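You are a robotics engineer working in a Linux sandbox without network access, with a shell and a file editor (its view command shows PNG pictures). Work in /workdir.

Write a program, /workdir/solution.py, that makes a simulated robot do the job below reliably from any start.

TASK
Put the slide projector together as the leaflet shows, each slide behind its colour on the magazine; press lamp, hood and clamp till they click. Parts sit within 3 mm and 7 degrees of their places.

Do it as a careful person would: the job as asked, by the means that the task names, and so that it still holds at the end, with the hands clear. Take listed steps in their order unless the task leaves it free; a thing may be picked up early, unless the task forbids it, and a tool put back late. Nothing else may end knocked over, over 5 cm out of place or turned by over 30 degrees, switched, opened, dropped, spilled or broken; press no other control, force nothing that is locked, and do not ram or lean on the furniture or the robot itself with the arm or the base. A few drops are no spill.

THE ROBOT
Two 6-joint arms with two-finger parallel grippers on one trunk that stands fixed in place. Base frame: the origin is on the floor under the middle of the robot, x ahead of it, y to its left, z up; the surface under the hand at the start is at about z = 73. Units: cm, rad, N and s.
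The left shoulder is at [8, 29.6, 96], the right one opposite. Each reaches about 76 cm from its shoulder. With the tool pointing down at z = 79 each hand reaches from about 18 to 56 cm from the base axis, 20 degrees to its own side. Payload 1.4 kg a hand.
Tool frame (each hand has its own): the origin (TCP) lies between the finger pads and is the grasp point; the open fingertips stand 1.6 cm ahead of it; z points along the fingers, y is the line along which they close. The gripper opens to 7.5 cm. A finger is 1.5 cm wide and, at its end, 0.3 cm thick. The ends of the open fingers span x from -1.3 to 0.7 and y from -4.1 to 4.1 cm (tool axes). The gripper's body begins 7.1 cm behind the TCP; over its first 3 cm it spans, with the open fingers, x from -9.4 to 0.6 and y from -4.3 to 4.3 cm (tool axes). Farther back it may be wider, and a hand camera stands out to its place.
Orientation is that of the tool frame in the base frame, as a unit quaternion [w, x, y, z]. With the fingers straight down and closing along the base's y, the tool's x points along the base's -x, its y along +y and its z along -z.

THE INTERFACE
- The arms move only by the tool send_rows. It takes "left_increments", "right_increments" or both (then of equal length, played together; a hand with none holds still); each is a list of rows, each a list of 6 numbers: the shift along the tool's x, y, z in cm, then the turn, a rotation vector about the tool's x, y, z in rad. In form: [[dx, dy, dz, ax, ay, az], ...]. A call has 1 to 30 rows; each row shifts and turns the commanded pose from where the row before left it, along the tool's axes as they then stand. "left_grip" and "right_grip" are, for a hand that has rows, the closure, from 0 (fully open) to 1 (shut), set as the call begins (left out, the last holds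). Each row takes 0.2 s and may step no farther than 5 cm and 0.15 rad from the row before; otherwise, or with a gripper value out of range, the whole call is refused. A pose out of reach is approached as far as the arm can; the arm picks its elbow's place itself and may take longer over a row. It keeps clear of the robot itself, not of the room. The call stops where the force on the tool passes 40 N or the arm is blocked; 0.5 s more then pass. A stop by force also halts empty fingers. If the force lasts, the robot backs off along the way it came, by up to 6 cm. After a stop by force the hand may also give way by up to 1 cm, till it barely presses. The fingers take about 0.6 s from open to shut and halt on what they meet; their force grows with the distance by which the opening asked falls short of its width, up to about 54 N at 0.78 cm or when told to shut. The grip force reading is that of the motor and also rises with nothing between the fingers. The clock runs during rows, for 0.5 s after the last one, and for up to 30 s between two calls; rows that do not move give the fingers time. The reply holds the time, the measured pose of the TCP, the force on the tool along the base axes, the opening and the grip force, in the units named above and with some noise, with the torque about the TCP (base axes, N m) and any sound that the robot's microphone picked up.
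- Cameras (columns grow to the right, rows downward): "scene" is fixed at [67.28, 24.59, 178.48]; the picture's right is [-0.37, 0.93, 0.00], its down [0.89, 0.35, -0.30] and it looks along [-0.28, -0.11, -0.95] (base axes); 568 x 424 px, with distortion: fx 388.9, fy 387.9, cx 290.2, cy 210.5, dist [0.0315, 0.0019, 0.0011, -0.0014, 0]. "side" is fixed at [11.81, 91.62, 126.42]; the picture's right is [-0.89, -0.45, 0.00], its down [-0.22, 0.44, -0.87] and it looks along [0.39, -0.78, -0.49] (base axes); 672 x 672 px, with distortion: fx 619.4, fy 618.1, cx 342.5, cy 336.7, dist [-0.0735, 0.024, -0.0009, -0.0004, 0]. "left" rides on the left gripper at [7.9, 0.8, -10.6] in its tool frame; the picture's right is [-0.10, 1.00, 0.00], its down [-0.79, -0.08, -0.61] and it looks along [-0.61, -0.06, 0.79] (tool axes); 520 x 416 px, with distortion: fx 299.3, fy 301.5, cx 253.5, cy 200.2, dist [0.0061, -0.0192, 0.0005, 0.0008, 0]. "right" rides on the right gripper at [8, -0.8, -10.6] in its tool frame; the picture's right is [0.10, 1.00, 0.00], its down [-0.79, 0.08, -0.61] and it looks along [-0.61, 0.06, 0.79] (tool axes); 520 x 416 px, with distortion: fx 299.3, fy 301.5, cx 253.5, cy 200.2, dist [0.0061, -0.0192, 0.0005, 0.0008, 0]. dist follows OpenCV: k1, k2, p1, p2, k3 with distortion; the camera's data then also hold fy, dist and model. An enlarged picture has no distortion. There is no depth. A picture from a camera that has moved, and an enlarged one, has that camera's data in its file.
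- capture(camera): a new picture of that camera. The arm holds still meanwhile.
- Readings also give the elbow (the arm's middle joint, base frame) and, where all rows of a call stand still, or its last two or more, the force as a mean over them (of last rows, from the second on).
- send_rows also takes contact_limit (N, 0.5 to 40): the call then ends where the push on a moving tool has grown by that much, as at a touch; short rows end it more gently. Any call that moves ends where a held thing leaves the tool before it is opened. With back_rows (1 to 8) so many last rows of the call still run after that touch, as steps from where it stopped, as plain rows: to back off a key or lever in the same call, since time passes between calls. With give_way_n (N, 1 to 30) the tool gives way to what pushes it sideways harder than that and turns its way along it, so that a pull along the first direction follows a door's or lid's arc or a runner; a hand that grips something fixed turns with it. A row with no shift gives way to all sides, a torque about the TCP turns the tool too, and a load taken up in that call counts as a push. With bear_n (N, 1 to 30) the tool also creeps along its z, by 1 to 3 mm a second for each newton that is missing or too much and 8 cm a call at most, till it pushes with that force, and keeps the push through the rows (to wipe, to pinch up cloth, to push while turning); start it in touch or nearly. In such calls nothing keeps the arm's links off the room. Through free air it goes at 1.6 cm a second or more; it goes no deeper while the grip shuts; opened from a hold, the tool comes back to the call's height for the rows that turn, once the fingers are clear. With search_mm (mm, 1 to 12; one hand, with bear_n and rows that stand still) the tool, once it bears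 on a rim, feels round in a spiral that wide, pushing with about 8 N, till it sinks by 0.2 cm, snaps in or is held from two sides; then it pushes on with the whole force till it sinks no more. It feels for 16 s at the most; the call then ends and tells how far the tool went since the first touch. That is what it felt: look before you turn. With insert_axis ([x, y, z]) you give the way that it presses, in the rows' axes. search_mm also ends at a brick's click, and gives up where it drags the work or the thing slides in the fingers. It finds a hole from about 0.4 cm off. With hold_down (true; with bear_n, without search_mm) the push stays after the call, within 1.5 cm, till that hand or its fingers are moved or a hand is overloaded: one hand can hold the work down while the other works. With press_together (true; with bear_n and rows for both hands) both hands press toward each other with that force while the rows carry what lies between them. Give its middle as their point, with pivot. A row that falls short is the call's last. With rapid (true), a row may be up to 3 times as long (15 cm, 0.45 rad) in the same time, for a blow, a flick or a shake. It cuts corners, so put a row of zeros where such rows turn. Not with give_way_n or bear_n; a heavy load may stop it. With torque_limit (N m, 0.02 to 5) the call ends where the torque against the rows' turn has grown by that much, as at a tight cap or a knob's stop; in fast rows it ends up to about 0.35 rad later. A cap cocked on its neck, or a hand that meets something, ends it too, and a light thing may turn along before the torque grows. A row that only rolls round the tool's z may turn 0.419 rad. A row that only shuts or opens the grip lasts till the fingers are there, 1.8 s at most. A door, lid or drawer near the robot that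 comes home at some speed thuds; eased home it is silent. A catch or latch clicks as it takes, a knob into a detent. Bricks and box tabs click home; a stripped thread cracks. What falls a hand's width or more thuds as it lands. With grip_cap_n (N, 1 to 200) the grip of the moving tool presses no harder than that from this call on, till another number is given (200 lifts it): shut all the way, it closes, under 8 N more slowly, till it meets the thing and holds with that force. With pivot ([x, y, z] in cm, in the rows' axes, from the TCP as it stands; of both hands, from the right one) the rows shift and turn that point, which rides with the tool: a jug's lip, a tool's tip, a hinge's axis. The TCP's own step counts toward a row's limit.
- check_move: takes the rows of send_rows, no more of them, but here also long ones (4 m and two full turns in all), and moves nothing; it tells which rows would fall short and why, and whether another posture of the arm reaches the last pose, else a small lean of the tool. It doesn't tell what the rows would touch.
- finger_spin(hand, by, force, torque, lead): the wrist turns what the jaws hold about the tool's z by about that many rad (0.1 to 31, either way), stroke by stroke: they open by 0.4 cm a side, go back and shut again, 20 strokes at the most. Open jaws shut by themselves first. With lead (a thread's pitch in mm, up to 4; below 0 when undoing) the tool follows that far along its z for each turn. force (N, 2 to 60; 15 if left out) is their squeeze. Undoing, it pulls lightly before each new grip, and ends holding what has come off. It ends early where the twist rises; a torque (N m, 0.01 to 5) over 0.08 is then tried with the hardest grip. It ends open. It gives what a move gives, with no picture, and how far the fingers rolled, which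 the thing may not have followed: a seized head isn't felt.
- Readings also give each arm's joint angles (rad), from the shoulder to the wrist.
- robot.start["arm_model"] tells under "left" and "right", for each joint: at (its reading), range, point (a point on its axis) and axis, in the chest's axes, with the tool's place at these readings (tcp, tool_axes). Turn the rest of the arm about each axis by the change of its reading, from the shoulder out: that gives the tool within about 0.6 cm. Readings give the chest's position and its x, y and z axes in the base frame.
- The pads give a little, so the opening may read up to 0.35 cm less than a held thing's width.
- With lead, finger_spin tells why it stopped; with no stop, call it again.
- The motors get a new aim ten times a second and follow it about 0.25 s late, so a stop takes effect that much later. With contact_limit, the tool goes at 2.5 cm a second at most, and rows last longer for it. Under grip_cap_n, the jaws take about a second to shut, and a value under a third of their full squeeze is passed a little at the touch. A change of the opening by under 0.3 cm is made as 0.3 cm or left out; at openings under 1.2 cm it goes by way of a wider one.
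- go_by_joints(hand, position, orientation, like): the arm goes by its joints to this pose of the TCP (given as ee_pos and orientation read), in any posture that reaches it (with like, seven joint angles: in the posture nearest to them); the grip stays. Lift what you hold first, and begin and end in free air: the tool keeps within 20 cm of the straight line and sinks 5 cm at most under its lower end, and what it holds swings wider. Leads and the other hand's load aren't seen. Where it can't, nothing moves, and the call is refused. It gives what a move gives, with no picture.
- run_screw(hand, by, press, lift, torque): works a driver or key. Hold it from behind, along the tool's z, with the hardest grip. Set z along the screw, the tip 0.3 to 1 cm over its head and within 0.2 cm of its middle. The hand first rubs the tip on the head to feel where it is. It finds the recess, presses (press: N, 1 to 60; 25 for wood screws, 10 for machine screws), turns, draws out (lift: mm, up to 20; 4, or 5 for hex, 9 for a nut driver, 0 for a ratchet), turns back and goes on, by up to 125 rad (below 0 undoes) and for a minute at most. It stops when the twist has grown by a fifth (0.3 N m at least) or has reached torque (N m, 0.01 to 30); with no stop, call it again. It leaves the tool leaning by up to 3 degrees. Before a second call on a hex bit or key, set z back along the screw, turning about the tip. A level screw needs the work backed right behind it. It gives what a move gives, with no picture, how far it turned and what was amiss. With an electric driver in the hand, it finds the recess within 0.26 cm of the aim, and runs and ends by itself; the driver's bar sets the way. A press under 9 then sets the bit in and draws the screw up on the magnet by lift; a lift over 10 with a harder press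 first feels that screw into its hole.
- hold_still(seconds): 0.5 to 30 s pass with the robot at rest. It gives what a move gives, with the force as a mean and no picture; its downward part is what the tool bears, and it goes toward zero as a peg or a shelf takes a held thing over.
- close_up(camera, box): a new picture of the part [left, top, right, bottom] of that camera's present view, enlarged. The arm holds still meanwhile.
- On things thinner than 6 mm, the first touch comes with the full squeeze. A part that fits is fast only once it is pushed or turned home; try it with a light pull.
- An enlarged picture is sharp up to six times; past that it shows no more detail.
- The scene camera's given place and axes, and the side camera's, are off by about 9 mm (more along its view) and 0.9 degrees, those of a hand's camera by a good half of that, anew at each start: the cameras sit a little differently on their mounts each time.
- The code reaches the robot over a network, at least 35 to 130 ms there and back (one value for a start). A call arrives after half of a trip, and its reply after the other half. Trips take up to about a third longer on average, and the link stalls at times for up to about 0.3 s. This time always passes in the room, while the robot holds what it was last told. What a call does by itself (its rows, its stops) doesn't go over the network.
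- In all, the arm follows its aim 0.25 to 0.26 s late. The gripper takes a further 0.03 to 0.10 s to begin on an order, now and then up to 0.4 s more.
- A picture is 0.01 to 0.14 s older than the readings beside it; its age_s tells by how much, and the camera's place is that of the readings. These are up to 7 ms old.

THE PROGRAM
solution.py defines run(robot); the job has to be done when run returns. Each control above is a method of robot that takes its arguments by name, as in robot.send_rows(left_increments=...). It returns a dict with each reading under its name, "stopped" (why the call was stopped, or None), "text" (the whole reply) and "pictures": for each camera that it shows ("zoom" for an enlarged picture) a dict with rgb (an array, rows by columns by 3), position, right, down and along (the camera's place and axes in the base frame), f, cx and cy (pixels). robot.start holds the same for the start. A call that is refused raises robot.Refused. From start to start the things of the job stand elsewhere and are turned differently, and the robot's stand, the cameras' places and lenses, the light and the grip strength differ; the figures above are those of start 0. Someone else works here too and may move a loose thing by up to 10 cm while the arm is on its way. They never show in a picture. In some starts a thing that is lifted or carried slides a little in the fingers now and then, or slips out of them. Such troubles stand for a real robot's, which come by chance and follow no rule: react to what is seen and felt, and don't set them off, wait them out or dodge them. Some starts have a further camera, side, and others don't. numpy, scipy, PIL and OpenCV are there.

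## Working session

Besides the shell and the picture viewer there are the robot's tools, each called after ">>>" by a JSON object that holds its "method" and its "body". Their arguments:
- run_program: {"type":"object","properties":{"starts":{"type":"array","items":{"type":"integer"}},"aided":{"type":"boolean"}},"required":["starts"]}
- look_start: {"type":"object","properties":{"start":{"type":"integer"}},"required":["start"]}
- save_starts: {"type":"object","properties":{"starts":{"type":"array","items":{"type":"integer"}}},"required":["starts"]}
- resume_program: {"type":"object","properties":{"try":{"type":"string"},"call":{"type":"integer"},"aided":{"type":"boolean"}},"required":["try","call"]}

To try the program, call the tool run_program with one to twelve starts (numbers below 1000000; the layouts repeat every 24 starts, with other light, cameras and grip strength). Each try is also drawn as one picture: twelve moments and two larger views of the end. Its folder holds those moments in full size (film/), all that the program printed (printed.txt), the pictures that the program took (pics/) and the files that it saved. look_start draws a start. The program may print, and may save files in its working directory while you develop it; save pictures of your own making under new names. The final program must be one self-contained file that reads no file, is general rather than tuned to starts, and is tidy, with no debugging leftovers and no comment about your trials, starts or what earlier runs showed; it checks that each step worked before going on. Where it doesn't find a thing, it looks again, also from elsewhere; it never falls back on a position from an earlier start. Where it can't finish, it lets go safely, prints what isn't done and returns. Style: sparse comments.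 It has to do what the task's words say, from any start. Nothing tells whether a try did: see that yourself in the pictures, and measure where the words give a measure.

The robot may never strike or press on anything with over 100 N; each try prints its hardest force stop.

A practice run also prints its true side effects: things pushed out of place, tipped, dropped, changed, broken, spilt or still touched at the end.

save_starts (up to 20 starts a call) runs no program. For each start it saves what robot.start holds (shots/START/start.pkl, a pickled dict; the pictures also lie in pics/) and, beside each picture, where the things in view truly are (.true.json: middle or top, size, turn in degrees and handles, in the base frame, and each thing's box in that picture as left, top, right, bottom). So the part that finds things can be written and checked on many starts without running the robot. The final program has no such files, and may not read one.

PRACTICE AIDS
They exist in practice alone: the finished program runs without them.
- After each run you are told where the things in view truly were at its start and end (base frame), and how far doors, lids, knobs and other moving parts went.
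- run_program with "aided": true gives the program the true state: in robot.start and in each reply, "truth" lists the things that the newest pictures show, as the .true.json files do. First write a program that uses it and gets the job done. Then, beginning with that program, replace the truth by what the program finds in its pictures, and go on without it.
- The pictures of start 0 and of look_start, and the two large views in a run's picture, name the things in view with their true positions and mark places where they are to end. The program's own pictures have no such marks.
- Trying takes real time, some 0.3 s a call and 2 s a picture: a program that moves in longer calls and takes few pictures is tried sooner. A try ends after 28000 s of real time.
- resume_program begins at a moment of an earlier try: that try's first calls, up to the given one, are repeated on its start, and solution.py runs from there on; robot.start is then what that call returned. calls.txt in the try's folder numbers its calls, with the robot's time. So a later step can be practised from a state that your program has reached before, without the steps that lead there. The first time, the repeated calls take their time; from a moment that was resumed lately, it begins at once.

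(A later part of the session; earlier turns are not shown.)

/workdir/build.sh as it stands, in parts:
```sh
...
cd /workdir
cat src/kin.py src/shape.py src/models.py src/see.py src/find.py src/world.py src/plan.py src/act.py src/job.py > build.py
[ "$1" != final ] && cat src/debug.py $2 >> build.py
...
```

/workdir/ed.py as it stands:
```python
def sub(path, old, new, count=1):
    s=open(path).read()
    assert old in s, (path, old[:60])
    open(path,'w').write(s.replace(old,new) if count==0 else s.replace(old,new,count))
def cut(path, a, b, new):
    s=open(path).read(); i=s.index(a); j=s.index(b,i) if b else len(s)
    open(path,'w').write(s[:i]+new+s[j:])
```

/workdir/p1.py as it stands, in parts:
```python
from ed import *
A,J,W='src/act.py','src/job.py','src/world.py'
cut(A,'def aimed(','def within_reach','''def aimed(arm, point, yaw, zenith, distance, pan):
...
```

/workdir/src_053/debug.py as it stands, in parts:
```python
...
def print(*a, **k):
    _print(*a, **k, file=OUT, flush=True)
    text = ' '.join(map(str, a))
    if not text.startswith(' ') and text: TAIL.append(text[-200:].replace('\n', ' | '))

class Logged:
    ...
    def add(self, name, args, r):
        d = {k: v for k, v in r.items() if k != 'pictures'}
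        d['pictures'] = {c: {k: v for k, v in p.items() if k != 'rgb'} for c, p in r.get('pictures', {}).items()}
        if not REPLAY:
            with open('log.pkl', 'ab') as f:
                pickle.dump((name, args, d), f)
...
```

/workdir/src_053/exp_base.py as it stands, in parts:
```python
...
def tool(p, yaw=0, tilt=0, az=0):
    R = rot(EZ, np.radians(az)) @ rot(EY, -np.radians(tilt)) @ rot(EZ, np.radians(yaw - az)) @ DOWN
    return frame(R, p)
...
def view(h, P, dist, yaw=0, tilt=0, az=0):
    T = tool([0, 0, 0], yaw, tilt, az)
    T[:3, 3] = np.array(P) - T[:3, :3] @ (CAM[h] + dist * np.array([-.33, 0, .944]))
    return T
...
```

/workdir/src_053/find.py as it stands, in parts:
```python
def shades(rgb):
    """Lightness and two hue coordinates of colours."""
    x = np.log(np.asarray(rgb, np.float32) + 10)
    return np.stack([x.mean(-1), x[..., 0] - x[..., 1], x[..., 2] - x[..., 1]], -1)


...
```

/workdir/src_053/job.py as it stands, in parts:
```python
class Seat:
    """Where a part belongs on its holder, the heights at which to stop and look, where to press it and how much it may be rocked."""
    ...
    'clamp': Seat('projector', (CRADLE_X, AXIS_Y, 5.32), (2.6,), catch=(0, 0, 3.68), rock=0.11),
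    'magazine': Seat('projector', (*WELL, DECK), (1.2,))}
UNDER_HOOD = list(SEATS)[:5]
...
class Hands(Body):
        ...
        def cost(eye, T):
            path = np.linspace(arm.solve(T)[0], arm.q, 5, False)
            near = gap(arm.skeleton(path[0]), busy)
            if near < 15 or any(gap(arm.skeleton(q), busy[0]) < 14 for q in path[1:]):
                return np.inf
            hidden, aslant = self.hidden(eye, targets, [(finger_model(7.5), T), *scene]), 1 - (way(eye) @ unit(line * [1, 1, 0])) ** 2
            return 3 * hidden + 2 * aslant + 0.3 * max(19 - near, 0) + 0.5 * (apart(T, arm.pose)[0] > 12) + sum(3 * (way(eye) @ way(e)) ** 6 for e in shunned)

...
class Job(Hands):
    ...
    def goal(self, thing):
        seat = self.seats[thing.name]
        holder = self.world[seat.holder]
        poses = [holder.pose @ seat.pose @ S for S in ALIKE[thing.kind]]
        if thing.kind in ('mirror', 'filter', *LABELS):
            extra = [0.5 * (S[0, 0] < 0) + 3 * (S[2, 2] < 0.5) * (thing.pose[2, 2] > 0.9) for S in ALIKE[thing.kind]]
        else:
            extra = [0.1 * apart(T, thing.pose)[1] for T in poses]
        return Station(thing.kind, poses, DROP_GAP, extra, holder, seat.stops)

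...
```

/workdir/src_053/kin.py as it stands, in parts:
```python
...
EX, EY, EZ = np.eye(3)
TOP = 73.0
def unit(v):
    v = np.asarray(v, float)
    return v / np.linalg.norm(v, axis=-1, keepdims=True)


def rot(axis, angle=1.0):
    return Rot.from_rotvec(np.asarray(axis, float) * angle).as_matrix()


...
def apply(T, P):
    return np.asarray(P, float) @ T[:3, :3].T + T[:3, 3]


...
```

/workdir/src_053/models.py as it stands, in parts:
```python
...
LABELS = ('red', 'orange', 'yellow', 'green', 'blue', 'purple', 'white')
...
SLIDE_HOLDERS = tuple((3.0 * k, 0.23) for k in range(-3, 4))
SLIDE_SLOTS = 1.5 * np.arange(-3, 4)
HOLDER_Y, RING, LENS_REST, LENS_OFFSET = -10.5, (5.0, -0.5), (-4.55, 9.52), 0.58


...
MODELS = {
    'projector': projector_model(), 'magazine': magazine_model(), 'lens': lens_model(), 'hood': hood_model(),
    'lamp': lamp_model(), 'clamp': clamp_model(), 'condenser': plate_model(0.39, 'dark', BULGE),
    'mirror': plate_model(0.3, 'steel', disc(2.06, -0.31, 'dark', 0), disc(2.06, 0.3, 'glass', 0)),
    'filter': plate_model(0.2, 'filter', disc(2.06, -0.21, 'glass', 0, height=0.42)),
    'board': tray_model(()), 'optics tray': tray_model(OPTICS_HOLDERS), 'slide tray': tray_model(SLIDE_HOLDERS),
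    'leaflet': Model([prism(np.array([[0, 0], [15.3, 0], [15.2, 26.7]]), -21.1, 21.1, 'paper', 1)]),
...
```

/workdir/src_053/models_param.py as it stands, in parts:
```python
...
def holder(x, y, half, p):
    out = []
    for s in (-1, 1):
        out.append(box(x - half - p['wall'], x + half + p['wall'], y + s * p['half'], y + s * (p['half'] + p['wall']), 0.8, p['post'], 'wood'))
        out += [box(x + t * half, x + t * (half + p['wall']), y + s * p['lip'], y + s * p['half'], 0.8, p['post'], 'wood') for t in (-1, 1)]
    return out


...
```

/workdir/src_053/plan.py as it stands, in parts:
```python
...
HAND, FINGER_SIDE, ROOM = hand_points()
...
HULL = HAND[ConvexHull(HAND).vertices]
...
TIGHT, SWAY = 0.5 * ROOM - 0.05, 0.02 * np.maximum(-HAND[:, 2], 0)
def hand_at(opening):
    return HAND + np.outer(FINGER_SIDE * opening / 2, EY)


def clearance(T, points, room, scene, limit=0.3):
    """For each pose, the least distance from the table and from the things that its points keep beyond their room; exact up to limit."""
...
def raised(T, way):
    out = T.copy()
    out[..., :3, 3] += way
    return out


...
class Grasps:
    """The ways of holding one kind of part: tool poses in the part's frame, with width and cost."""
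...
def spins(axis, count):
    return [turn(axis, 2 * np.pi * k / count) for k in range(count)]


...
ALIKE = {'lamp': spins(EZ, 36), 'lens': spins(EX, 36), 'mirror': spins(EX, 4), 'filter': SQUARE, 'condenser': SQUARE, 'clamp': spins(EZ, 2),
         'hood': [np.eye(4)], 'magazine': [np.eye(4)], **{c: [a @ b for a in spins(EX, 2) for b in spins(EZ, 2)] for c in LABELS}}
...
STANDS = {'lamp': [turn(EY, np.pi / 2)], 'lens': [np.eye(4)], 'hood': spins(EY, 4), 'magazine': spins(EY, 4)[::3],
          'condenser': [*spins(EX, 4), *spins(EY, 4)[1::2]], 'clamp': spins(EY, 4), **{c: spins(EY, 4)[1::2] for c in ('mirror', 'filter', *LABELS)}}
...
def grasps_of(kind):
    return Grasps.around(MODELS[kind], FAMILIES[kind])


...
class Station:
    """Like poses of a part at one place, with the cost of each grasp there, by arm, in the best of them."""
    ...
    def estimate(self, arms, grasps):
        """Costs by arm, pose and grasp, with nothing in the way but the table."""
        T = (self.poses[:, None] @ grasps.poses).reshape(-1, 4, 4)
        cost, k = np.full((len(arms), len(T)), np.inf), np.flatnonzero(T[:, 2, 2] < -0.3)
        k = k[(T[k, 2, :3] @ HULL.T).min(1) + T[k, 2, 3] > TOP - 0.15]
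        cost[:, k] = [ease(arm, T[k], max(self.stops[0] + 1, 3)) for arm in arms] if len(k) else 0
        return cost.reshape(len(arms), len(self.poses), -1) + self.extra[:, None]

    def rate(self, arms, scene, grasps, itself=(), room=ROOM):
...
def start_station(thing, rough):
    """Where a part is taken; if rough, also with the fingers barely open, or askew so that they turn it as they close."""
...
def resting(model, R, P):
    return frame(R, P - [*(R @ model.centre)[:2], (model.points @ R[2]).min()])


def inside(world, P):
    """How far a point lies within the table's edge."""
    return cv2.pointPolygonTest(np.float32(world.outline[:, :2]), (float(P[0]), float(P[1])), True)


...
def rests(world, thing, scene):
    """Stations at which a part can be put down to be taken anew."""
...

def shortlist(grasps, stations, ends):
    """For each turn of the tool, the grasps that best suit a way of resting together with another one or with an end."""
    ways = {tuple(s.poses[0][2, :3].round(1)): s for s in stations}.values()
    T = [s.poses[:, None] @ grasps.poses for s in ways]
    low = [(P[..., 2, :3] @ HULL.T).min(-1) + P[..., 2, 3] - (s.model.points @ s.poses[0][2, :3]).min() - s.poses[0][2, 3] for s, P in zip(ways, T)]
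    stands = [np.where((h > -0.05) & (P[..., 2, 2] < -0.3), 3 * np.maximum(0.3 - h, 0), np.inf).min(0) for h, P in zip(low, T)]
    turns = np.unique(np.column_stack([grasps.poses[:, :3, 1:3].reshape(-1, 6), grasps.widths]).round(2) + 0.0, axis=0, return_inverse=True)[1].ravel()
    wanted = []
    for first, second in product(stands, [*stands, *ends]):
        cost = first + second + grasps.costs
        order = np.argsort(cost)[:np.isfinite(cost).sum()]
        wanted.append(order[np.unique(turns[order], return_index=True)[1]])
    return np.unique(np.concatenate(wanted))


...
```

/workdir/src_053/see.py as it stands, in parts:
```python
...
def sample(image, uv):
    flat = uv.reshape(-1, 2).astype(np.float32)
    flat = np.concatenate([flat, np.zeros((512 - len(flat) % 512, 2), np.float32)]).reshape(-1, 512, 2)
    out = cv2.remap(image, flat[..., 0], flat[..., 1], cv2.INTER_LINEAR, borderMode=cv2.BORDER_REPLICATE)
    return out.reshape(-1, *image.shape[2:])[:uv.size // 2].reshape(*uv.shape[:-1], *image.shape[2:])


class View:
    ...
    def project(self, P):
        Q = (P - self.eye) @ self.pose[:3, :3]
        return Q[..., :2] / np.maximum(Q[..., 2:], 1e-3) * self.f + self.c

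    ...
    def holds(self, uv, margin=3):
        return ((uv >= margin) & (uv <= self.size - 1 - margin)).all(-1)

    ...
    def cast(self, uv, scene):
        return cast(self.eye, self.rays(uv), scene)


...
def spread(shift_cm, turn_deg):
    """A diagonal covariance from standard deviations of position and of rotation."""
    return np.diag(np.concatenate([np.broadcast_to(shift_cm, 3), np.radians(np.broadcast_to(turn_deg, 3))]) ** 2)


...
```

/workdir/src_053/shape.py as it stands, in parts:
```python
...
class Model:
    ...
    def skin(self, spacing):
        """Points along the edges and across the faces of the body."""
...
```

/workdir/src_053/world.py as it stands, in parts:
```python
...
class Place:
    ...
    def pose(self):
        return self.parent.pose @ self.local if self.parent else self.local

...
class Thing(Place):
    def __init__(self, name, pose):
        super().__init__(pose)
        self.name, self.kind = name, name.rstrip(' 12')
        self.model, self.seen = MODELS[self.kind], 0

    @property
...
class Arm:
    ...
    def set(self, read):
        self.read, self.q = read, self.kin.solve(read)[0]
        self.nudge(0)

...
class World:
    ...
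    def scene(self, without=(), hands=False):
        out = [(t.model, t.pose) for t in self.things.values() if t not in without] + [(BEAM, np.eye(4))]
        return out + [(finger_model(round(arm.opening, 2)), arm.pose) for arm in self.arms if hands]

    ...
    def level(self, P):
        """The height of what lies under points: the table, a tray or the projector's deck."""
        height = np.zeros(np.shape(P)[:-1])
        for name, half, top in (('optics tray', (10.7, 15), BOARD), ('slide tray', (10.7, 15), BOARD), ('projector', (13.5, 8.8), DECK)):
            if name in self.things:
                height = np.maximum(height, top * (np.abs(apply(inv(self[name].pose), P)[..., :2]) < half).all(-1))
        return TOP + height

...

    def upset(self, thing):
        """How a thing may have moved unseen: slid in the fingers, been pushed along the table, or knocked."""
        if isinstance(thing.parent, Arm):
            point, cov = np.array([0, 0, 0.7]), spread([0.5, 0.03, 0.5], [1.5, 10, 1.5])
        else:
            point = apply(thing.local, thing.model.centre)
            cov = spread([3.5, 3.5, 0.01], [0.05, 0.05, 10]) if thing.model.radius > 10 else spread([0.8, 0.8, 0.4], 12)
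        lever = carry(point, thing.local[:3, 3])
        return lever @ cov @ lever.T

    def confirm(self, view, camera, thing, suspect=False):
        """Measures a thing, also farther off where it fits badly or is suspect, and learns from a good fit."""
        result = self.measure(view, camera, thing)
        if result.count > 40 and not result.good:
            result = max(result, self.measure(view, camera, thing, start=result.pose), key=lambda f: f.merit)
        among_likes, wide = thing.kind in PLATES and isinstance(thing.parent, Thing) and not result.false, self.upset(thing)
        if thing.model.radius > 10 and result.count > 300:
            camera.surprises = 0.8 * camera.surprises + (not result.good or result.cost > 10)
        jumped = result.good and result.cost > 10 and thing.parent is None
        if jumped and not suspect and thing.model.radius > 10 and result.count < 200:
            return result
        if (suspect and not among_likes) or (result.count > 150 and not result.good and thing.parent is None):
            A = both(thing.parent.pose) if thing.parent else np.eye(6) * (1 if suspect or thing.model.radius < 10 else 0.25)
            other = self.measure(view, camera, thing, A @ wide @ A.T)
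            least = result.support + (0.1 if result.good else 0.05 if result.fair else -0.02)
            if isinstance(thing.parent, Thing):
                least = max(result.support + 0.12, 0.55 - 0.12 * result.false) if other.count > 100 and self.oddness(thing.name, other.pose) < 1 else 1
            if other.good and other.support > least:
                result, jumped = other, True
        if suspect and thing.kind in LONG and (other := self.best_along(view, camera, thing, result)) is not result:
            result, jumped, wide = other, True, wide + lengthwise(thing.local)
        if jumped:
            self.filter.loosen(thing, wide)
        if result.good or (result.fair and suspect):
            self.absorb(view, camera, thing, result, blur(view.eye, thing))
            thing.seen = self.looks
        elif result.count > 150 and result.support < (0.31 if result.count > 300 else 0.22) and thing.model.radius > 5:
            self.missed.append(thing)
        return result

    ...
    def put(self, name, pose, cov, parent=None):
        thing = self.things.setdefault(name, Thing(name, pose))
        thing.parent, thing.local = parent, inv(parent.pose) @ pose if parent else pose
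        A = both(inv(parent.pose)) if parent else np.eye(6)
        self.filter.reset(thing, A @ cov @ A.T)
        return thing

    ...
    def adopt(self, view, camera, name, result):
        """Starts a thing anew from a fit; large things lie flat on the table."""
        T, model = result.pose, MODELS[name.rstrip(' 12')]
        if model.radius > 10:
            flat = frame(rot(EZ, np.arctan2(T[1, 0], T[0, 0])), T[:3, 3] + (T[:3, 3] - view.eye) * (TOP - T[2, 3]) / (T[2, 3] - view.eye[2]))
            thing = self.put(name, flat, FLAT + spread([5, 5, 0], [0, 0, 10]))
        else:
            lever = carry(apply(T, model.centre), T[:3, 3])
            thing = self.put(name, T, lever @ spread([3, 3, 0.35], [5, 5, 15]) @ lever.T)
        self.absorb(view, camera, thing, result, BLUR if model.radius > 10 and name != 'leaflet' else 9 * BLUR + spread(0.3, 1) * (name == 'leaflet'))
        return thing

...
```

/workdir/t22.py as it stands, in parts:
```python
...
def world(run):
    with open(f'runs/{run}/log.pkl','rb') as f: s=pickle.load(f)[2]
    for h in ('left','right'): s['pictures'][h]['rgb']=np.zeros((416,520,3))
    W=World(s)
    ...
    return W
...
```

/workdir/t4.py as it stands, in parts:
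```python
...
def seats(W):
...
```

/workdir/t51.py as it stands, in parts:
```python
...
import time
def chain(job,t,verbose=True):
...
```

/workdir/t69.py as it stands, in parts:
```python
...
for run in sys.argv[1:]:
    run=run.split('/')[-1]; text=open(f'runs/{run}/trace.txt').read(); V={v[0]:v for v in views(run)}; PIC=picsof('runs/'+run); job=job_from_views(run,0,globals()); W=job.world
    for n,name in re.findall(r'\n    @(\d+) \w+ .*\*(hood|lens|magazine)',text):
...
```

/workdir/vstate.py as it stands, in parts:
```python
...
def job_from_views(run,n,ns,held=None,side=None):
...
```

```bash
cd /workdir; export OMP_NUM_THREADS=1 OPENBLAS_NUM_THREADS=1; sed -n 160,176p src/world.py; sed -n 20,55p src/see.py; python - <<'E'
from ed import sub
sub('src/world.py',"        self.model, self.seen = MODELS[self.kind], 0\n","        self.model, self.seen, self.sky = MODELS[self.kind], 0, 0.0\n")
sub('src/world.py',"""    def upset(self, thing):
""",'''    def weigh_sky(self, view, slide):
        """Adds up how much brighter the upper half of a slide's picture looks, which tells the way up."""
        uv = view.project(apply(slide.pose, np.vstack([FILM, -FILM])))
        clear = view.holds(uv) & (view.cast(uv, [(slide.model, slide.pose), *self.scene([slide], True)])[1] == 0)
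        upper, lower = shades(sample(view.rgb, uv))[:, 0].reshape(2, -1)
        slide.sky += (clear.reshape(2, -1).all(0) * (upper - lower)).mean()

    def upset(self, thing):
''')
sub('src/world.py',"""            thing.seen = self.looks
""","""            thing.seen = self.looks
            if thing.kind in LABELS and abs(unit(view.eye - thing.centre) @ thing.pose[:3, 0]) > 0.5:
                self.weigh_sky(view, thing)
""")
sub('src/world.py',"""            thing = self.put(name, T, lever @ spread([3, 3, 0.35], [5, 5, 15]) @ lever.T)
""","""            thing = self.put(name, T, lever @ spread([3, 3, 0.35], [5, 5, 15]) @ lever.T)
            thing.sky = 0.0
""")
sub('src/models.py',"""SLIDE_SLOTS = 1.5 * np.arange(-3, 4)
""","""SLIDE_SLOTS = 1.5 * np.arange(-3, 4)
FILM = np.array(list(product([0], np.linspace(-1.2, 1.2, 5), (0.45, 0.85))))
""")
sub('src/job.py',"""        if thing.kind in ('mirror', 'filter', *LABELS):
            extra""","""        if thing.kind in LABELS:
            extra = [0.5 * (S[0, 0] < 0) + 8 * ((S[2, 2] < 0) != (thing.sky < -0.03)) for S in ALIKE[thing.kind]]
        elif thing.kind in ('mirror', 'filter'):
            extra""")
E
cat > t72.py <<'E'
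# t72.py layouts : plan chains for a slide lying flat at random places, free way up against fixed way up
from t53 import *
from t51 import chain
import t51
for s in map(int,sys.argv[1:]):
    run=[r for r in sorted(os.listdir('runs')) if r[:3] in('049','050','053') and int(r.split('start')[1])%24==s][-1]
    n=[int(l.split('call ')[1].split(',')[0]) for l in open(f'runs/{run}/trace.txt') if l.startswith(' == blue')][0]
    rng=np.random.default_rng(s)
    for k in range(3):
        job=t51.job_from_views(run,n,vars(t51)); W=job.world; t=W['blue']
        job.seats['blue']=Seat('magazine',(0,0,2.875),(2.7,))
        while True:
            P=W['slide tray'].centre+[*rng.uniform(-14,14,2),0]; P[2]=W.level(P)
            T=resting(t.model,rot(EZ,rng.uniform(0,7))@rot(EY,np.pi/2),P)
            if clearance(raised(T,0.3*EZ),t.model.skin(.8),0.2,W.scene([t]))[0]>0 and (W.level(apply(T,t.model.corners))==P[2]).all() and inside(W,P)>3: break
        for sky in (1,-1):
            t.local,t.sky=T,sky
            out=chain(job,t); print(s,P.round(),sky,'UP' if t.local[2,2]*sky>0.9 else 'DOWN',re.sub(r' up\[.*?\] [\d.]+s','',out),flush=True)
E
(python t72.py 0 1 2 3 4 5 > v/o1.txt 2>&1 &) ; timeout 560 python t72.py 6 7 11 13 22 23 > v/o2.txt 2>&1; sleep 5; cat v/o1.txt v/o2.txt | cut -c1-170
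```

```text
FLAT = spread([0, 0, 0.03], [0.1, 0.1, 0])
BLUR = spread(0.02, 0.1)


def blur(eye, thing):
    """What a fit leaves open: distance and angles of small things, and the place in its own plane of a held plate seen edge-on."""
    ray, A = 0.015 * (thing.centre - eye) / thing.model.radius, both(thing.pose)
    edge_on = thing.kind in PLATES and isinstance(thing.parent, Arm) and abs(unit(ray) @ thing.pose[:3, 0]) < 0.2
    return BLUR + np.pad(np.outer(ray, ray), (0, 3)) + spread(0, 1.5 / thing.model.radius) + edge_on * A @ spread([0, 3, 3], [60, 0, 0]) @ A.T


def lengthwise(T):
    return spread([0.3, 0.3, 0.2], 3) + np.pad(9 * np.outer(T[:3, 0], T[:3, 0]), (0, 3))


def in_range(P):
    return 15 < P[0] < 105 and abs(P[1]) < 80
    """An undistorted picture with the pose of its camera."""

    def __init__(self, picture, pose):
        self.rgb, self.pose = picture['rgb'], pose
        self.f, self.c = float(picture['f']), np.array([picture['cx'], picture['cy']], float)
        self.size = np.array(self.rgb.shape[1::-1])
        self.log = np.log(cv2.GaussianBlur(self.rgb.astype(np.float32), (0, 0), 0.8) + 25)

    @property
    def eye(self):
        return self.pose[:3, 3]

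    def depth(self, P):
        return (P - self.eye) @ self.pose[:3, 2]

    def project(self, P):
        Q = (P - self.eye) @ self.pose[:3, :3]
        return Q[..., :2] / np.maximum(Q[..., 2:], 1e-3) * self.f + self.c

    def rays(self, uv):
        return unit(np.concatenate([(uv - self.c) / self.f, np.ones(uv.shape[:-1] + (1,))], -1)) @ self.pose[:3, :3].T

    def on_level(self, uv, z):
        rays = self.rays(np.asarray(uv, float))
        return self.eye + rays * (z - self.eye[2]) / np.minimum(rays[..., 2:], -1e-3)

    def holds(self, uv, margin=3):
        return ((uv >= margin) & (uv <= self.size - 1 - margin)).all(-1)

    def slopes(self, cell):
        soft = cv2.GaussianBlur(self.log, (0, 0), 0.45 * cell)
        return [cv2.Sobel(soft, -1, x, 1 - x, scale=cell / 16) for x in (1, 0)]

    def cast(self, uv, scene):
        return cast(self.eye, self.rays(uv), scene)

0 [ 52. -18.  74.] 1 UP  | R w5.0 c11.6 8>8 | R w5.0 c5.2 22>67
0 [ 52. -18.  74.] -1 UP  | R w5.0 c11.6 8>8 | R w5.0 c5.2 23>67
0 [51. -6. 74.] 1 UP  | R w5.0 c11.4 15>15 | R w5.0 c5.2 22>67
0 [51. -6. 74.] -1 UP  | R w5.0 c11.4 15>15 | R w5.0 c5.2 23>67
0 [ 51. -15.  74.] 1 UP  | R w5.0 c11.5 8>8 | R w5.0 c5.2 22>67
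0 [ 51. -15.  74.] -1 UP  | R w5.0 c11.5 8>8 | R w5.0 c5.2 23>67
1 [ 58. -21.  74.] 1 UP  | R w5.0 c10.9 15>15 | R w5.0 c4.5 22>67
1 [ 58. -21.  74.] -1 UP  | R w5.0 c10.9 15>15 | R w5.0 c4.5 23>67
1 [ 52. -25.  74.] 1 UP  | R w5.0 c10.6 0>0 | R w5.0 c4.3 30>60
1 [ 52. -25.  74.] -1 UP  | R w5.0 c10.6 0>0 | R w5.0 c4.3 30>60
1 [ 49. -18.  74.] 1 UP  | R w5.0 c10.4 0>0 | R w5.0 c4.3 30>60
1 [ 49. -18.  74.] -1 UP  | R w5.0 c10.4 0>0 | R w5.0 c4.3 30>60
2 [ 42. -28.  74.] 1 UP  | R w5.0 c10.5 0>0 | R w5.0 c4.5 22>67
2 [ 42. -28.  74.] -1 UP  | R w5.0 c10.5 0>0 | R w5.0 c4.5 23>67
2 [ 45. -30.  74.] 1 UP  | R w5.0 c10.5 0>0 | R w5.0 c4.5 22>67
2 [ 45. -30.  74.] -1 UP  | R w5.0 c10.5 0>0 | R w5.0 c4.5 23>67
2 [ 40. -32.  74.] 1 UP  | R w5.0 c10.6 0>0 | R w5.0 c4.5 22>67
2 [ 40. -32.  74.] -1 UP  | R w5.0 c10.6 0>0 | R w5.0 c4.5 23>67
3 [ 47. -16.  74.] 1 UP  | R w5.0 c5.2 22>67
3 [ 47. -16.  74.] -1 UP  | R w5.0 c11.2 8>8 | R w5.0 c5.2 23>67
3 [ 55. -24.  74.] 1 UP  | R w5.0 c11.4 8>8 | R w5.0 c5.2 22>67
3 [ 55. -24.  74.] -1 UP  | R w5.0 c11.3 8>8 | R w5.0 c5.2 23>67
3 [ 59. -21.  74.] 1 UP  | R w5.0 c11.4 15>15 | R w5.0 c5.2 22>67
3 [ 59. -21.  74.] -1 UP  | R w5.0 c11.6 15>15 | R w5.0 c5.2 23>67
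4 [ 53. -22.  74.] 1 UP  | R w5.0 c10.4 8>8 | R w5.0 c4.3 30>60
4 [ 53. -22.  74.] -1 UP  | R w5.0 c10.4 8>8 | R w5.0 c4.3 30>60
4 [ 54. -18.  74.] 1 UP  | R w5.0 c10.3 8>8 | R w5.0 c4.3 30>60
4 [ 54. -18.  74.] -1 UP  | R w5.0 c10.3 8>8 | R w5.0 c4.3 30>60
4 [ 56. -29.  74.] 1 UP  | R w5.0 c10.6 8>8 | R w5.0 c4.3 30>60
4 [ 56. -29.  74.] -1 UP  | R w5.0 c10.6 8>8 | R w5.0 c4.3 30>60
5 [ 68. -24.  74.] 1 UP  stroke5.5 | R w5.0 c12.1 23>23 | R w5.0 c5.5 23>67
5 [ 68. -24.  74.] -1 UP  stroke5.5 | R w5.0 c12.3 23>22 | R w5.0 c5.8 23>67
5 [ 67. -26.  74.] 1 UP  stroke5.5 | R w5.0 c12.0 22>23 | R w5.0 c5.8 22>67
5 [ 67. -26.  74.] -1 UP  stroke5.5 | R w5.0 c11.7 22>23 | R w5.0 c5.5 23>67
5 [ 64. -22.  74.] 1 UP  stroke5.5 | R w5.0 c12.7 15>15 | R w5.0 c5.5 23>67
5 [ 64. -22.  74.] -1 UP  stroke5.5 | R w5.0 c12.8 15>15 | R w5.0 c5.5 23>67
6 [ 56. -27.  74.] 1 UP  | R w5.0 c10.4 8>8 | R w5.0 c4.3 30>60
6 [ 56. -27.  74.] -1 UP  | R w5.0 c10.4 8>8 | R w5.0 c4.3 30>60
6 [ 59. -27.  74.] 1 UP  | R w5.0 c10.6 15>15 | R w5.0 c4.3 30>60
6 [ 59. -27.  74.] -1 UP  | R w5.0 c10.8 15>15 | R w5.0 c4.6 23>67
6 [ 64. -24.  74.] 1 UP  | R w5.0 c11.5 23>22 | R w5.0 c4.3 30>60
6 [ 64. -24.  74.] -1 UP  | R w5.0 c11.8 23>22 | R w5.0 c4.6 23>67
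7 [ 52. -29.  74.] 1 UP  | R w5.0 c15.7 15>15 | L w5.0 c8.8 30>60 | R w0.3 c0.5 22>22
7 [ 52. -29.  74.] -1 UP  | R w5.0 c15.5 0>0 | L w5.0 c8.8 30>60 | R w0.3 c0.5 22>22
7 [ 57. -10.  73.] 1 DOWN  | R w5.0 c16.8 45>45 | R w0.3 c9.0 22>22
7 [ 57. -10.  73.] -1 UP  | R w5.0 c8.8 45>45 | R w0.3 c1.0 22>22
/workdir/t51.py:11: RuntimeWarning: invalid value encountered in arccos
  tilt=lambda st: np.degrees(np.arccos(-st.tool(m.a,m.g)[0][2,2]))
7 [ 53. -31.  74.] 1 UP  | R w5.0 c15.5 0>nan | L w5.0 c8.8 30>60 | R w0.3 c0.5 22>22
7 [ 53. -31.  74.] -1 UP  | R w5.0 c15.6 0>0 | L w5.0 c8.8 30>60 | R w0.3 c0.5 22>22
11 [ 51. -31.  74.] 1 UP  | R w5.0 c10.3 nan>0 | R w5.0 c4.3 30>60
11 [ 51. -31.  74.] -1 UP  | R w5.0 c10.3 nan>0 | R w5.0 c4.3 30>60
11 [ 52. -34.  74.] 1 UP  | R w5.0 c10.4 0>0 | R w5.0 c4.3 30>60
11 [ 52. -34.  74.] -1 UP  | R w5.0 c4.6 23>67
11 [ 43. -25.  74.] 1 UP  | R w5.0 c10.3 0>0 | R w5.0 c4.3 30>60
11 [ 43. -25.  74.] -1 UP  | R w5.0 c9.0 38>52 | R w0.3 c1.1 30>30
13 [ 52. -28.  74.] 1 DOWN  NO WAY 
13 [ 52. -28.  74.] -1 DOWN  NO WAY 
13 [ 56. -27.  74.] 1 DOWN  NO WAY 
13 [ 56. -27.  74.] -1 DOWN  NO WAY 
13 [ 61. -33.  74.] 1 DOWN  stroke5.5 NO WAY 
13 [ 61. -33.  74.] -1 DOWN  stroke5.5 NO WAY 
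22 [ 63. -30.  74.] 1 UP  stroke5.5 | R w5.0 c11.4 8>8 | R w5.0 c4.4 30>60
22 [ 63. -30.  74.] -1 UP  stroke5.5 | R w5.0 c10.9 15>15 | R w5.0 c4.4 30>60
22 [ 60. -26.  74.] 1 UP  stroke5.5 | R w5.0 c10.1 23>22 | R w5.0 c4.3 30>60
22 [ 60. -26.  74.] -1 UP  | R w5.0 c11.0 30>30 | R w5.0 c4.4 30>60
22 [ 58. -34.  74.] 1 UP  | R w5.0 c11.5 15>15 | R w5.0 c5.3 22>67
22 [ 58. -34.  74.] -1 UP  | R w5.0 c10.9 15>15 | R w5.0 c4.4 30>60
23 [ 54. -19.  74.] 1 DOWN  NO WAY 
23 [ 54. -19.  74.] -1 DOWN  NO WAY 
23 [ 51. -15.  74.] 1 DOWN  NO WAY 
23 [ 51. -15.  74.] -1 DOWN  NO WAY 
23 [58. -9. 74.] 1 UP  stroke5.5 | R w5.0 c19.9 45>45 | L w5.0 c11.2 15>15 | L w5.0 c4.9 23>68
23 [58. -9. 74.] -1 UP  stroke5.5 | R w5.0 c12.8 45>45 | L w5.0 c4.7 23>68
```

```bash
cd /workdir; export OMP_NUM_THREADS=1 OPENBLAS_NUM_THREADS=1; cat > t73.py <<'E'
from t53 import *
import t51
for s in map(int,sys.argv[1:]):
    run=[r for r in sorted(os.listdir('runs')) if r[:3] in('049','050','053') and int(r.split('start')[1])%24==s][-1]
    n=[int(l.split('call ')[1].split(',')[0]) for l in open(f'runs/{run}/trace.txt') if l.startswith(' == blue')][0]
    job=t51.job_from_views(run,n,vars(t51)); W=job.world; t=W['blue']; job.seats['blue']=Seat('magazine',(0,0,2.875),(2.7,))
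    print(run,*[f"{k} {W[k].pose[:2,3].round()} {np.degrees(np.arctan2(W[k].pose[1,0],W[k].pose[0,0])):.0f};" for k in ('projector','magazine','slide tray','optics tray')])
    G=grasps_of('blue'); scene=W.scene([t]); edge=G.widths>1
    flat=np.zeros(len(edge),bool)
    for S in STANDS['blue']:
        T=resting(t.model,S[:3,:3],np.array([40,0,TOP]))@G.poses
        flat|=((T[:,2,:3]@HULL.T).min(1)+T[:,2,3]>TOP-0.1)&(T[:,2,2]<-0.3)
    print(' flat grasps',flat.sum(), 'max tilt from normal',np.degrees(np.arccos(np.abs(G.poses[flat,0,2]).min())))
    seen=set()
    for st in [job.goal(t),*[x for x in rests(W,t,scene) if x.holder]]:
        key=tuple(st.poses[0][:3,3].round(1))
        if key in seen: continue
        seen.add(key)
        est=st.estimate(W.arms,G).min(1)
        c=st.rate(W.arms,scene,G).cost
        print('  ',st.holder.name,st.poses[0][:2,3].round(),'reach flat',est[:,flat].min(1).round(1),'flat',c[:,flat].min(1).round(1),'face',c[:,~edge].min(1).round(1))
E
python t73.py 13 23 7 20 14
```

```text
049_start181 projector [49. -2.] 23; magazine [52. -6.] 23; slide tray [ 55. -28.] -90; optics tray [55. 30.] -90;
 flat grasps 560 max tilt from normal 52.50000000000001
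   magazine [52. -6.] reach flat [0.6 0.5] flat [inf inf] face [0.6 inf]
   optics tray [44. 23.] reach flat [0.7 1.1] flat [0.7 inf] face [0.5 inf]
   slide tray [ 44. -19.] reach flat [1.  0.7] flat [inf inf] face [1.2 0.5]
   slide tray [ 44. -28.] reach flat [1.7 0.7] flat [inf inf] face [inf 0.5]
   slide tray [ 44. -31.] reach flat [inf 0.7] flat [inf inf] face [inf 0.5]
   slide tray [ 44. -37.] reach flat [inf 0.7] flat [inf 0.7] face [inf 0.5]
053_start215 projector [46.  9.] -167; magazine [44. 13.] -168; slide tray [ 54. -16.] -92; optics tray [54. 38.] -93;
 flat grasps 560 max tilt from normal 52.50000000000001
   magazine [44. 13.] reach flat [0.5 0.5] flat [0.5 0.5] face [0.8 inf]
   optics tray [43. 31.] reach flat [0.7 2.3] flat [0.7 inf] face [0.5 inf]
   slide tray [44. -7.] reach flat [1.  0.8] flat [inf inf] face [0.5 0.5]
   slide tray [ 44. -16.] reach flat [1.  0.7] flat [inf  1.] face [0.8 0.5]
   slide tray [ 44. -19.] reach flat [1.  0.7] flat [1.4 inf] face [1.  0.5]
   slide tray [ 44. -25.] reach flat [1.3 0.7] flat [inf 0.7] face [inf 0.5]
050_start199 projector [51.  7.] -32; magazine [49.  3.] -31; slide tray [ 53. -24.] -90; optics tray [55. 34.] -93;
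 flat grasps 560 max tilt from normal 52.50000000000001
   magazine [49.  3.] reach flat [0.5 0.2] flat [inf inf] face [1.2 0.3]
   optics tray [44. 27.] reach flat [0.7 1.4] flat [0.7 inf] face [0.5 inf]
   slide tray [ 43. -15.] reach flat [1.  0.7] flat [inf inf] face [0.7 0.5]
   slide tray [ 43. -24.] reach flat [1.  0.7] flat [inf 1.1] face [inf 0.5]
   slide tray [ 43. -27.] reach flat [1.3 0.7] flat [1.3 inf] face [inf 0.5]
   slide tray [ 43. -33.] reach flat [inf 0.7] flat [inf 0.7] face [inf 0.5]
050_start188 projector [49. -2.] 157; magazine [50.  2.] 157; slide tray [ 53. -29.] -93; optics tray [55. 30.] -90;
 flat grasps 560 max tilt from normal 52.50000000000001
   magazine [50.  2.] reach flat [0.5 0.3] flat [0.5 0.3] face [1.2 0.3]
   optics tray [44. 22.] reach flat [0.7 1. ] flat [0.7 inf] face [0.5 inf]
   slide tray [ 43. -20.] reach flat [1.  0.7] flat [inf inf] face [1.  0.5]
   slide tray [ 43. -29.] reach flat [1.7 0.7] flat [inf inf] face [inf 0.5]
   slide tray [ 42. -32.] reach flat [inf 0.7] flat [inf inf] face [inf 0.5]
   slide tray [ 42. -38.] reach flat [inf 0.7] flat [inf 0.7] face [inf 0.5]Traceback (most recent call last):
  File "/workdir/t73.py", line 4, in <module>
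    run=[r for r in sorted(os.listdir('runs')) if r[:3] in('049','050','053') and int(r.split('start')[1])%24==s][-1]
        ~~~~~~~~~~~~~~~~~~~~~~~~~~~~~~~~~~~~~~~~~~~~~~~~~~~~~~~~~~~~~~~~~~~~~~~~~~~~~~~~~~~~~~~~~~~~~~~~~~~~~~~~~^^^^
IndexError: list index out of range
```

```bash
cd /workdir; export OMP_NUM_THREADS=1 OPENBLAS_NUM_THREADS=1; cat > t74.py <<'E'
from t53 import *
import t51
for s in map(int,sys.argv[1:]):
    run=[r for r in sorted(os.listdir('runs')) if r[:3] in('049','050','053') and int(r.split('start')[1])%24==s][-1]
    n=[int(l.split('call ')[1].split(',')[0]) for l in open(f'runs/{run}/trace.txt') if l.startswith(' == blue')][0]
    rng=np.random.default_rng(s)
    job=t51.job_from_views(run,n,vars(t51)); W=job.world; t=W['blue']; job.seats['blue']=Seat('magazine',(0,0,2.875),(2.7,))
    while True:
        P=W['slide tray'].centre+[*rng.uniform(-14,14,2),0]; P[2]=W.level(P)
        T=resting(t.model,rot(EZ,rng.uniform(0,7))@rot(EY,np.pi/2),P)
        if clearance(raised(T,0.3*EZ),t.model.skin(.8),0.2,W.scene([t]))[0]>0 and (W.level(apply(T,t.model.corners))==P[2]).all() and inside(W,P)>3: break
    t.local=T; G=grasps_of('blue'); scene=W.scene([t]); arms=W.arms
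    goal=job.goal(t).rate(arms,scene,G); start=start_station(t,True).rate(arms,scene,G,[(t.model,t.pose)])
    sts=rests(W,t,scene); wanted=shortlist(G,sts,[*start.cost,*goal.cost]); print(len(G.poses),len(wanted),len(sts),'start',start.cost.min(1),'goal',goal.cost.min(1), 'spots',sorted({tuple(apply(x.poses[0],t.model.centre).round().astype(int).tolist()) for x in sts if not x.holder}))
    for name,idx in (('short',wanted),):
        some=Grasps(G.poses[idx],G.widths[idx],G.costs[idx])
        put=np.array([x.rate(arms,scene,some).cost for x in sts]); take=np.array([x.rate(arms,scene,some,[(t.model,x.poses[0])]).cost for x in sts])
        put,take=np.isfinite(put),np.isfinite(take)
        for lab,h,A,B in (('fwd',np.isfinite(start.cost[:,idx]),put,take),('back',np.isfinite(goal.cost[:,idx]),take,put)):
          for k in range(4):
            ok=(A&h).any((1,2)); h=B[ok].any(0)
            print(name,lab,k,'flat',sum(o and not x.holder for o,x in zip(ok,sts)),Counter(tuple(x.poses[0][:2,3].round().tolist()) for o,x in zip(ok,sts) if o and x.holder),h.sum(1))
E
python t74.py 13 23
```

```text
4608 406 554 start [ inf 0.56] goal [0.579 0.049] spots [(41, 8, 73), (43, -10, 76), (43, 14, 73), (43, 50, 73), (47, 10, 73), (49, 48, 73), (51, -32, 74), (51, 14, 73), (53, 52, 73), (55, -28, 74), (55, -22, 74), (55, 34, 74), (55, 46, 73), (57, -34, 74), (59, -14, 73), (61, 32, 74), (63, -34, 74), (63, 24, 74)]
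short fwd 0 flat 83 Counter() [57 57]
short fwd 1 flat 232 Counter() [57 57]
short fwd 2 flat 232 Counter() [57 57]
short fwd 3 flat 232 Counter() [57 57]
short back 0 flat 0 Counter({(44.0, 23.0): 4, (44.0, -19.0): 4, (44.0, -28.0): 4, (44.0, -31.0): 4, (44.0, -37.0): 4}) [151 145]
short back 1 flat 0 Counter({(44.0, 23.0): 4, (44.0, -19.0): 4, (44.0, -28.0): 4, (44.0, -31.0): 4, (44.0, -37.0): 4}) [151 145]
short back 2 flat 0 Counter({(44.0, 23.0): 4, (44.0, -19.0): 4, (44.0, -28.0): 4, (44.0, -31.0): 4, (44.0, -37.0): 4}) [151 145]
short back 3 flat 0 Counter({(44.0, 23.0): 4, (44.0, -19.0): 4, (44.0, -28.0): 4, (44.0, -31.0): 4, (44.0, -37.0): 4}) [151 145]
4608 420 654 start [  inf 0.564] goal [0.05  0.189] spots [(41, 22, 73), (45, 58, 73), (49, 62, 73), (51, -22, 74), (51, 56, 73), (53, -12, 74), (55, -18, 74), (55, 16, 76), (55, 42, 74), (57, -24, 74), (57, 54, 73), (59, -2, 73), (61, -18, 74), (61, 38, 74), (61, 44, 74), (63, -24, 74), (63, 30, 74), (65, 0, 73)]
short fwd 0 flat 75 Counter() [ 0 35]
short fwd 1 flat 76 Counter() [ 0 35]
short fwd 2 flat 76 Counter() [ 0 35]
short fwd 3 flat 76 Counter() [ 0 35]
short back 0 flat 90 Counter({(43.0, 31.0): 4, (44.0, -7.0): 4, (44.0, -16.0): 4, (44.0, -19.0): 4, (44.0, -25.0): 4}) [252 181]
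short back 1 flat 337 Counter({(43.0, 31.0): 4, (44.0, -7.0): 4, (44.0, -16.0): 4, (44.0, -19.0): 4, (44.0, -25.0): 4}) [264 181]
short back 2 flat 337 Counter({(43.0, 31.0): 4, (44.0, -7.0): 4, (44.0, -16.0): 4, (44.0, -19.0): 4, (44.0, -25.0): 4}) [264 181]
short back 3 flat 337 Counter({(43.0, 31.0): 4, (44.0, -7.0): 4, (44.0, -16.0): 4, (44.0, -19.0): 4, (44.0, -25.0): 4}) [264 181]
```

```bash
cd /workdir; export OMP_NUM_THREADS=1 OPENBLAS_NUM_THREADS=1; python - <<'E'
from ed import *
cut('src/plan.py','def shortlist(','    turns = np.unique(np.column_stack([grasps.poses[:, :3, 1:3]','''def footing(station, grasps):
    """How well each grasp suits a way of resting, by the room that it leaves to the ground and to the holder."""
    T, pose, holder = station.poses[:, None] @ grasps.poses, station.poses[0], station.holder
    room = (T[..., 2, :3] @ HULL.T).min(-1) + T[..., 2, 3] - apply(pose, station.model.points)[:, 2].min()
    free = (room > -0.05) & (T[..., 2, 2] < -0.3)
    for width in np.unique(grasps.widths) if holder else ():
        k = free & (grasps.widths == width)
        free[k] = clearance(raised(T[k], 0.2 * EZ), hand_at(width), ROOM, [(holder.model, holder.pose)]) > 0
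    return np.where(free, 3 * np.maximum(0.3 - room, 0), np.inf).min(0)


def shortlist(grasps, stations, ends):
    """For each turn of the tool, the grasps that best suit a way of resting together with another one or with an end."""
    ways = {(*s.poses[0][2, :3].round(1), bool(s.holder)): s for s in stations[::-1]}.values()
    stands = [footing(s, grasps) for s in ways]
''')
E
grep -n "def footing" -A26 src/plan.py | tail -14; time python t74.py 13 23 | cut -c1-220
```

```text
322-    ways = {(*s.poses[0][2, :3].round(1), bool(s.holder)): s for s in stations[::-1]}.values()
323-    stands = [footing(s, grasps) for s in ways]
324-    turns = np.unique(np.column_stack([grasps.poses[:, :3, 1:3].reshape(-1, 6), grasps.widths]).round(2) + 0.0, axis=0, return_inverse=True)[1].ravel()
325-    wanted = []
326-    for first, second in product(stands, [*stands, *ends]):
327-        cost = first + second + grasps.costs
328-        order = np.argsort(cost)[:np.isfinite(cost).sum()]
329-        wanted.append(order[np.unique(turns[order], return_index=True)[1]])
330-    return np.unique(np.concatenate(wanted))
331-
332-
333-def connect(world, thing, start, goal, scene, room=ROOM):
334-    """The first move of the cheapest way between two rated stations, with up to three rests in between."""
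335-    arms, grasps = world.arms, start.grasps
4608 394 554 start [ inf 0.56] goal [0.579 0.049] spots [(41, 8, 73), (43, -10, 76), (43, 14, 73), (43, 50, 73), (47, 10, 73), (49, 48, 73), (51, -32, 74), (51, 14, 73), (53, 52, 73), (55, -28, 74), (55, -22, 74), (55, 3
short fwd 0 flat 83 Counter() [57 57]
short fwd 1 flat 232 Counter({(44.0, 23.0): 3}) [201  57]
short fwd 2 flat 232 Counter({(44.0, 23.0): 6, (44.0, -19.0): 3}) [266 137]
short fwd 3 flat 232 Counter({(44.0, 23.0): 6, (44.0, -19.0): 6, (44.0, -28.0): 6, (44.0, -31.0): 6, (44.0, -37.0): 6}) [266 253]
short back 0 flat 0 Counter({(44.0, 23.0): 4, (44.0, -19.0): 4, (44.0, -28.0): 4, (44.0, -31.0): 4, (44.0, -37.0): 4}) [157 145]
short back 1 flat 24 Counter({(44.0, 23.0): 4, (44.0, -19.0): 4, (44.0, -28.0): 4, (44.0, -31.0): 4, (44.0, -37.0): 4}) [202 151]
short back 2 flat 230 Counter({(44.0, 23.0): 4, (44.0, -19.0): 4, (44.0, -28.0): 4, (44.0, -31.0): 4, (44.0, -37.0): 4}) [212 202]
short back 3 flat 232 Counter({(44.0, 23.0): 5, (44.0, -19.0): 4, (44.0, -28.0): 4, (44.0, -31.0): 4, (44.0, -37.0): 4}) [250 202]
4608 404 654 start [  inf 0.564] goal [0.05  0.189] spots [(41, 22, 73), (45, 58, 73), (49, 62, 73), (51, -22, 74), (51, 56, 73), (53, -12, 74), (55, -18, 74), (55, 16, 76), (55, 42, 74), (57, -24, 74), (57, 54, 73), (59
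short fwd 0 flat 75 Counter() [ 0 35]
short fwd 1 flat 76 Counter() [ 0 35]
short fwd 2 flat 76 Counter() [ 0 35]
short fwd 3 flat 76 Counter() [ 0 35]
short back 0 flat 90 Counter({(43.0, 31.0): 4, (44.0, -7.0): 4, (44.0, -16.0): 4, (44.0, -19.0): 4, (44.0, -25.0): 4}) [250 173]
short back 1 flat 337 Counter({(43.0, 31.0): 4, (44.0, -7.0): 4, (44.0, -16.0): 4, (44.0, -19.0): 4, (44.0, -25.0): 4}) [262 173]
short back 2 flat 337 Counter({(43.0, 31.0): 4, (44.0, -7.0): 4, (44.0, -16.0): 4, (44.0, -19.0): 4, (44.0, -25.0): 4}) [262 173]
short back 3 flat 337 Counter({(43.0, 31.0): 4, (44.0, -7.0): 4, (44.0, -16.0): 4, (44.0, -19.0): 4, (44.0, -25.0): 4}) [262 173]
real	0m35.156s
user	0m34.445s
sys	0m0.159s
```

```bash
cd /workdir; export OMP_NUM_THREADS=1 OPENBLAS_NUM_THREADS=1; cat > t75.py <<'E'
from t53 import *
import t51
for s in map(int,sys.argv[1:]):
    run=[r for r in sorted(os.listdir('runs')) if r[:3] in('049','050','053') and int(r.split('start')[1])%24==s][-1]
    n=[int(l.split('call ')[1].split(',')[0]) for l in open(f'runs/{run}/trace.txt') if l.startswith(' == blue')][0]
    job=t51.job_from_views(run,n,vars(t51)); W=job.world; t=W['blue']; job.seats['blue']=Seat('magazine',(0,0,2.875),(2.7,))
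    G=grasps_of('blue'); scene=W.scene([t]); arms=W.arms
    P=np.array([48,-30,TOP]); fl=Station('blue',[resting(t.model,(h@S)[:3,:3],P) for S in STANDS['blue'] for h in spins(EZ,12)]).rate(arms,[],G).cost.min(0)
    flat=np.isfinite(fl); tilt=np.degrees(np.arccos(np.abs(G.poses[:,0,2]).clip(0,1))).round()
    print(run,'flat',flat.sum(),Counter(tilt[flat].tolist()))
    out={}
    for st in [job.goal(t),*[x for x in rests(W,t,scene) if x.holder]]:
        key=(st.holder.name,*st.poses[0][:2,3].round().tolist())
        for lab,room in (('room',ROOM),('tight',TIGHT)):
            c=st.rate(arms,scene,G,(),room).cost
            for a in (0,1):
                for g in np.flatnonzero(flat&np.isfinite(c[a])):
                    T=st.tool(a,g)[0]; out.setdefault((key,lab),set()).add(('LR'[a],int(tilt[g]),'cam up' if T[2,0]>0 else 'cam down'))
    for k,v in out.items(): print('  ',k,sorted(v))
E
python t75.py 13 23
```

```text
049_start181 flat 520 Counter({0.0: 80, 8.0: 80, 15.0: 80, 30.0: 80, 23.0: 50, 38.0: 40, 45.0: 40, 52.0: 30, 22.0: 30, 53.0: 10})
   (('magazine', 52.0, -6.0), 'tight') [('L', 30, 'cam down'), ('R', 30, 'cam down')]
   (('optics tray', 44.0, 23.0), 'room') [('L', 30, 'cam down'), ('L', 45, 'cam up'), ('L', 52, 'cam up'), ('L', 53, 'cam up')]
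   (('optics tray', 44.0, 23.0), 'tight') [('L', 30, 'cam down'), ('L', 45, 'cam up'), ('L', 52, 'cam up'), ('L', 53, 'cam up')]
   (('slide tray', 44.0, -37.0), 'room') [('R', 45, 'cam up'), ('R', 52, 'cam up'), ('R', 53, 'cam up')]
   (('slide tray', 44.0, -37.0), 'tight') [('R', 45, 'cam up'), ('R', 52, 'cam up'), ('R', 53, 'cam up')]
053_start215 flat 520 Counter({0.0: 80, 8.0: 80, 15.0: 80, 30.0: 80, 23.0: 50, 38.0: 40, 45.0: 40, 52.0: 30, 22.0: 30, 53.0: 10})
   (('magazine', 44.0, 13.0), 'room') [('L', 22, 'cam down'), ('L', 23, 'cam down'), ('L', 30, 'cam down'), ('R', 22, 'cam down'), ('R', 23, 'cam down'), ('R', 30, 'cam down')]
   (('magazine', 44.0, 13.0), 'tight') [('L', 22, 'cam down'), ('L', 23, 'cam down'), ('L', 30, 'cam down'), ('R', 22, 'cam down'), ('R', 23, 'cam down'), ('R', 30, 'cam down')]
   (('optics tray', 43.0, 31.0), 'room') [('L', 45, 'cam up'), ('L', 52, 'cam up'), ('L', 53, 'cam up')]
   (('optics tray', 43.0, 31.0), 'tight') [('L', 45, 'cam up'), ('L', 52, 'cam up'), ('L', 53, 'cam up')]
   (('slide tray', 44.0, -16.0), 'room') [('R', 30, 'cam down')]
   (('slide tray', 44.0, -16.0), 'tight') [('R', 22, 'cam down'), ('R', 23, 'cam down'), ('R', 30, 'cam down')]
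   (('slide tray', 44.0, -19.0), 'tight') [('L', 30, 'cam down'), ('R', 22, 'cam down'), ('R', 23, 'cam down'), ('R', 30, 'cam down')]
   (('slide tray', 44.0, -25.0), 'room') [('R', 38, 'cam up'), ('R', 45, 'cam up'), ('R', 52, 'cam up'), ('R', 53, 'cam up')]
   (('slide tray', 44.0, -25.0), 'tight') [('R', 38, 'cam up'), ('R', 45, 'cam up'), ('R', 52, 'cam up'), ('R', 53, 'cam up')]
```

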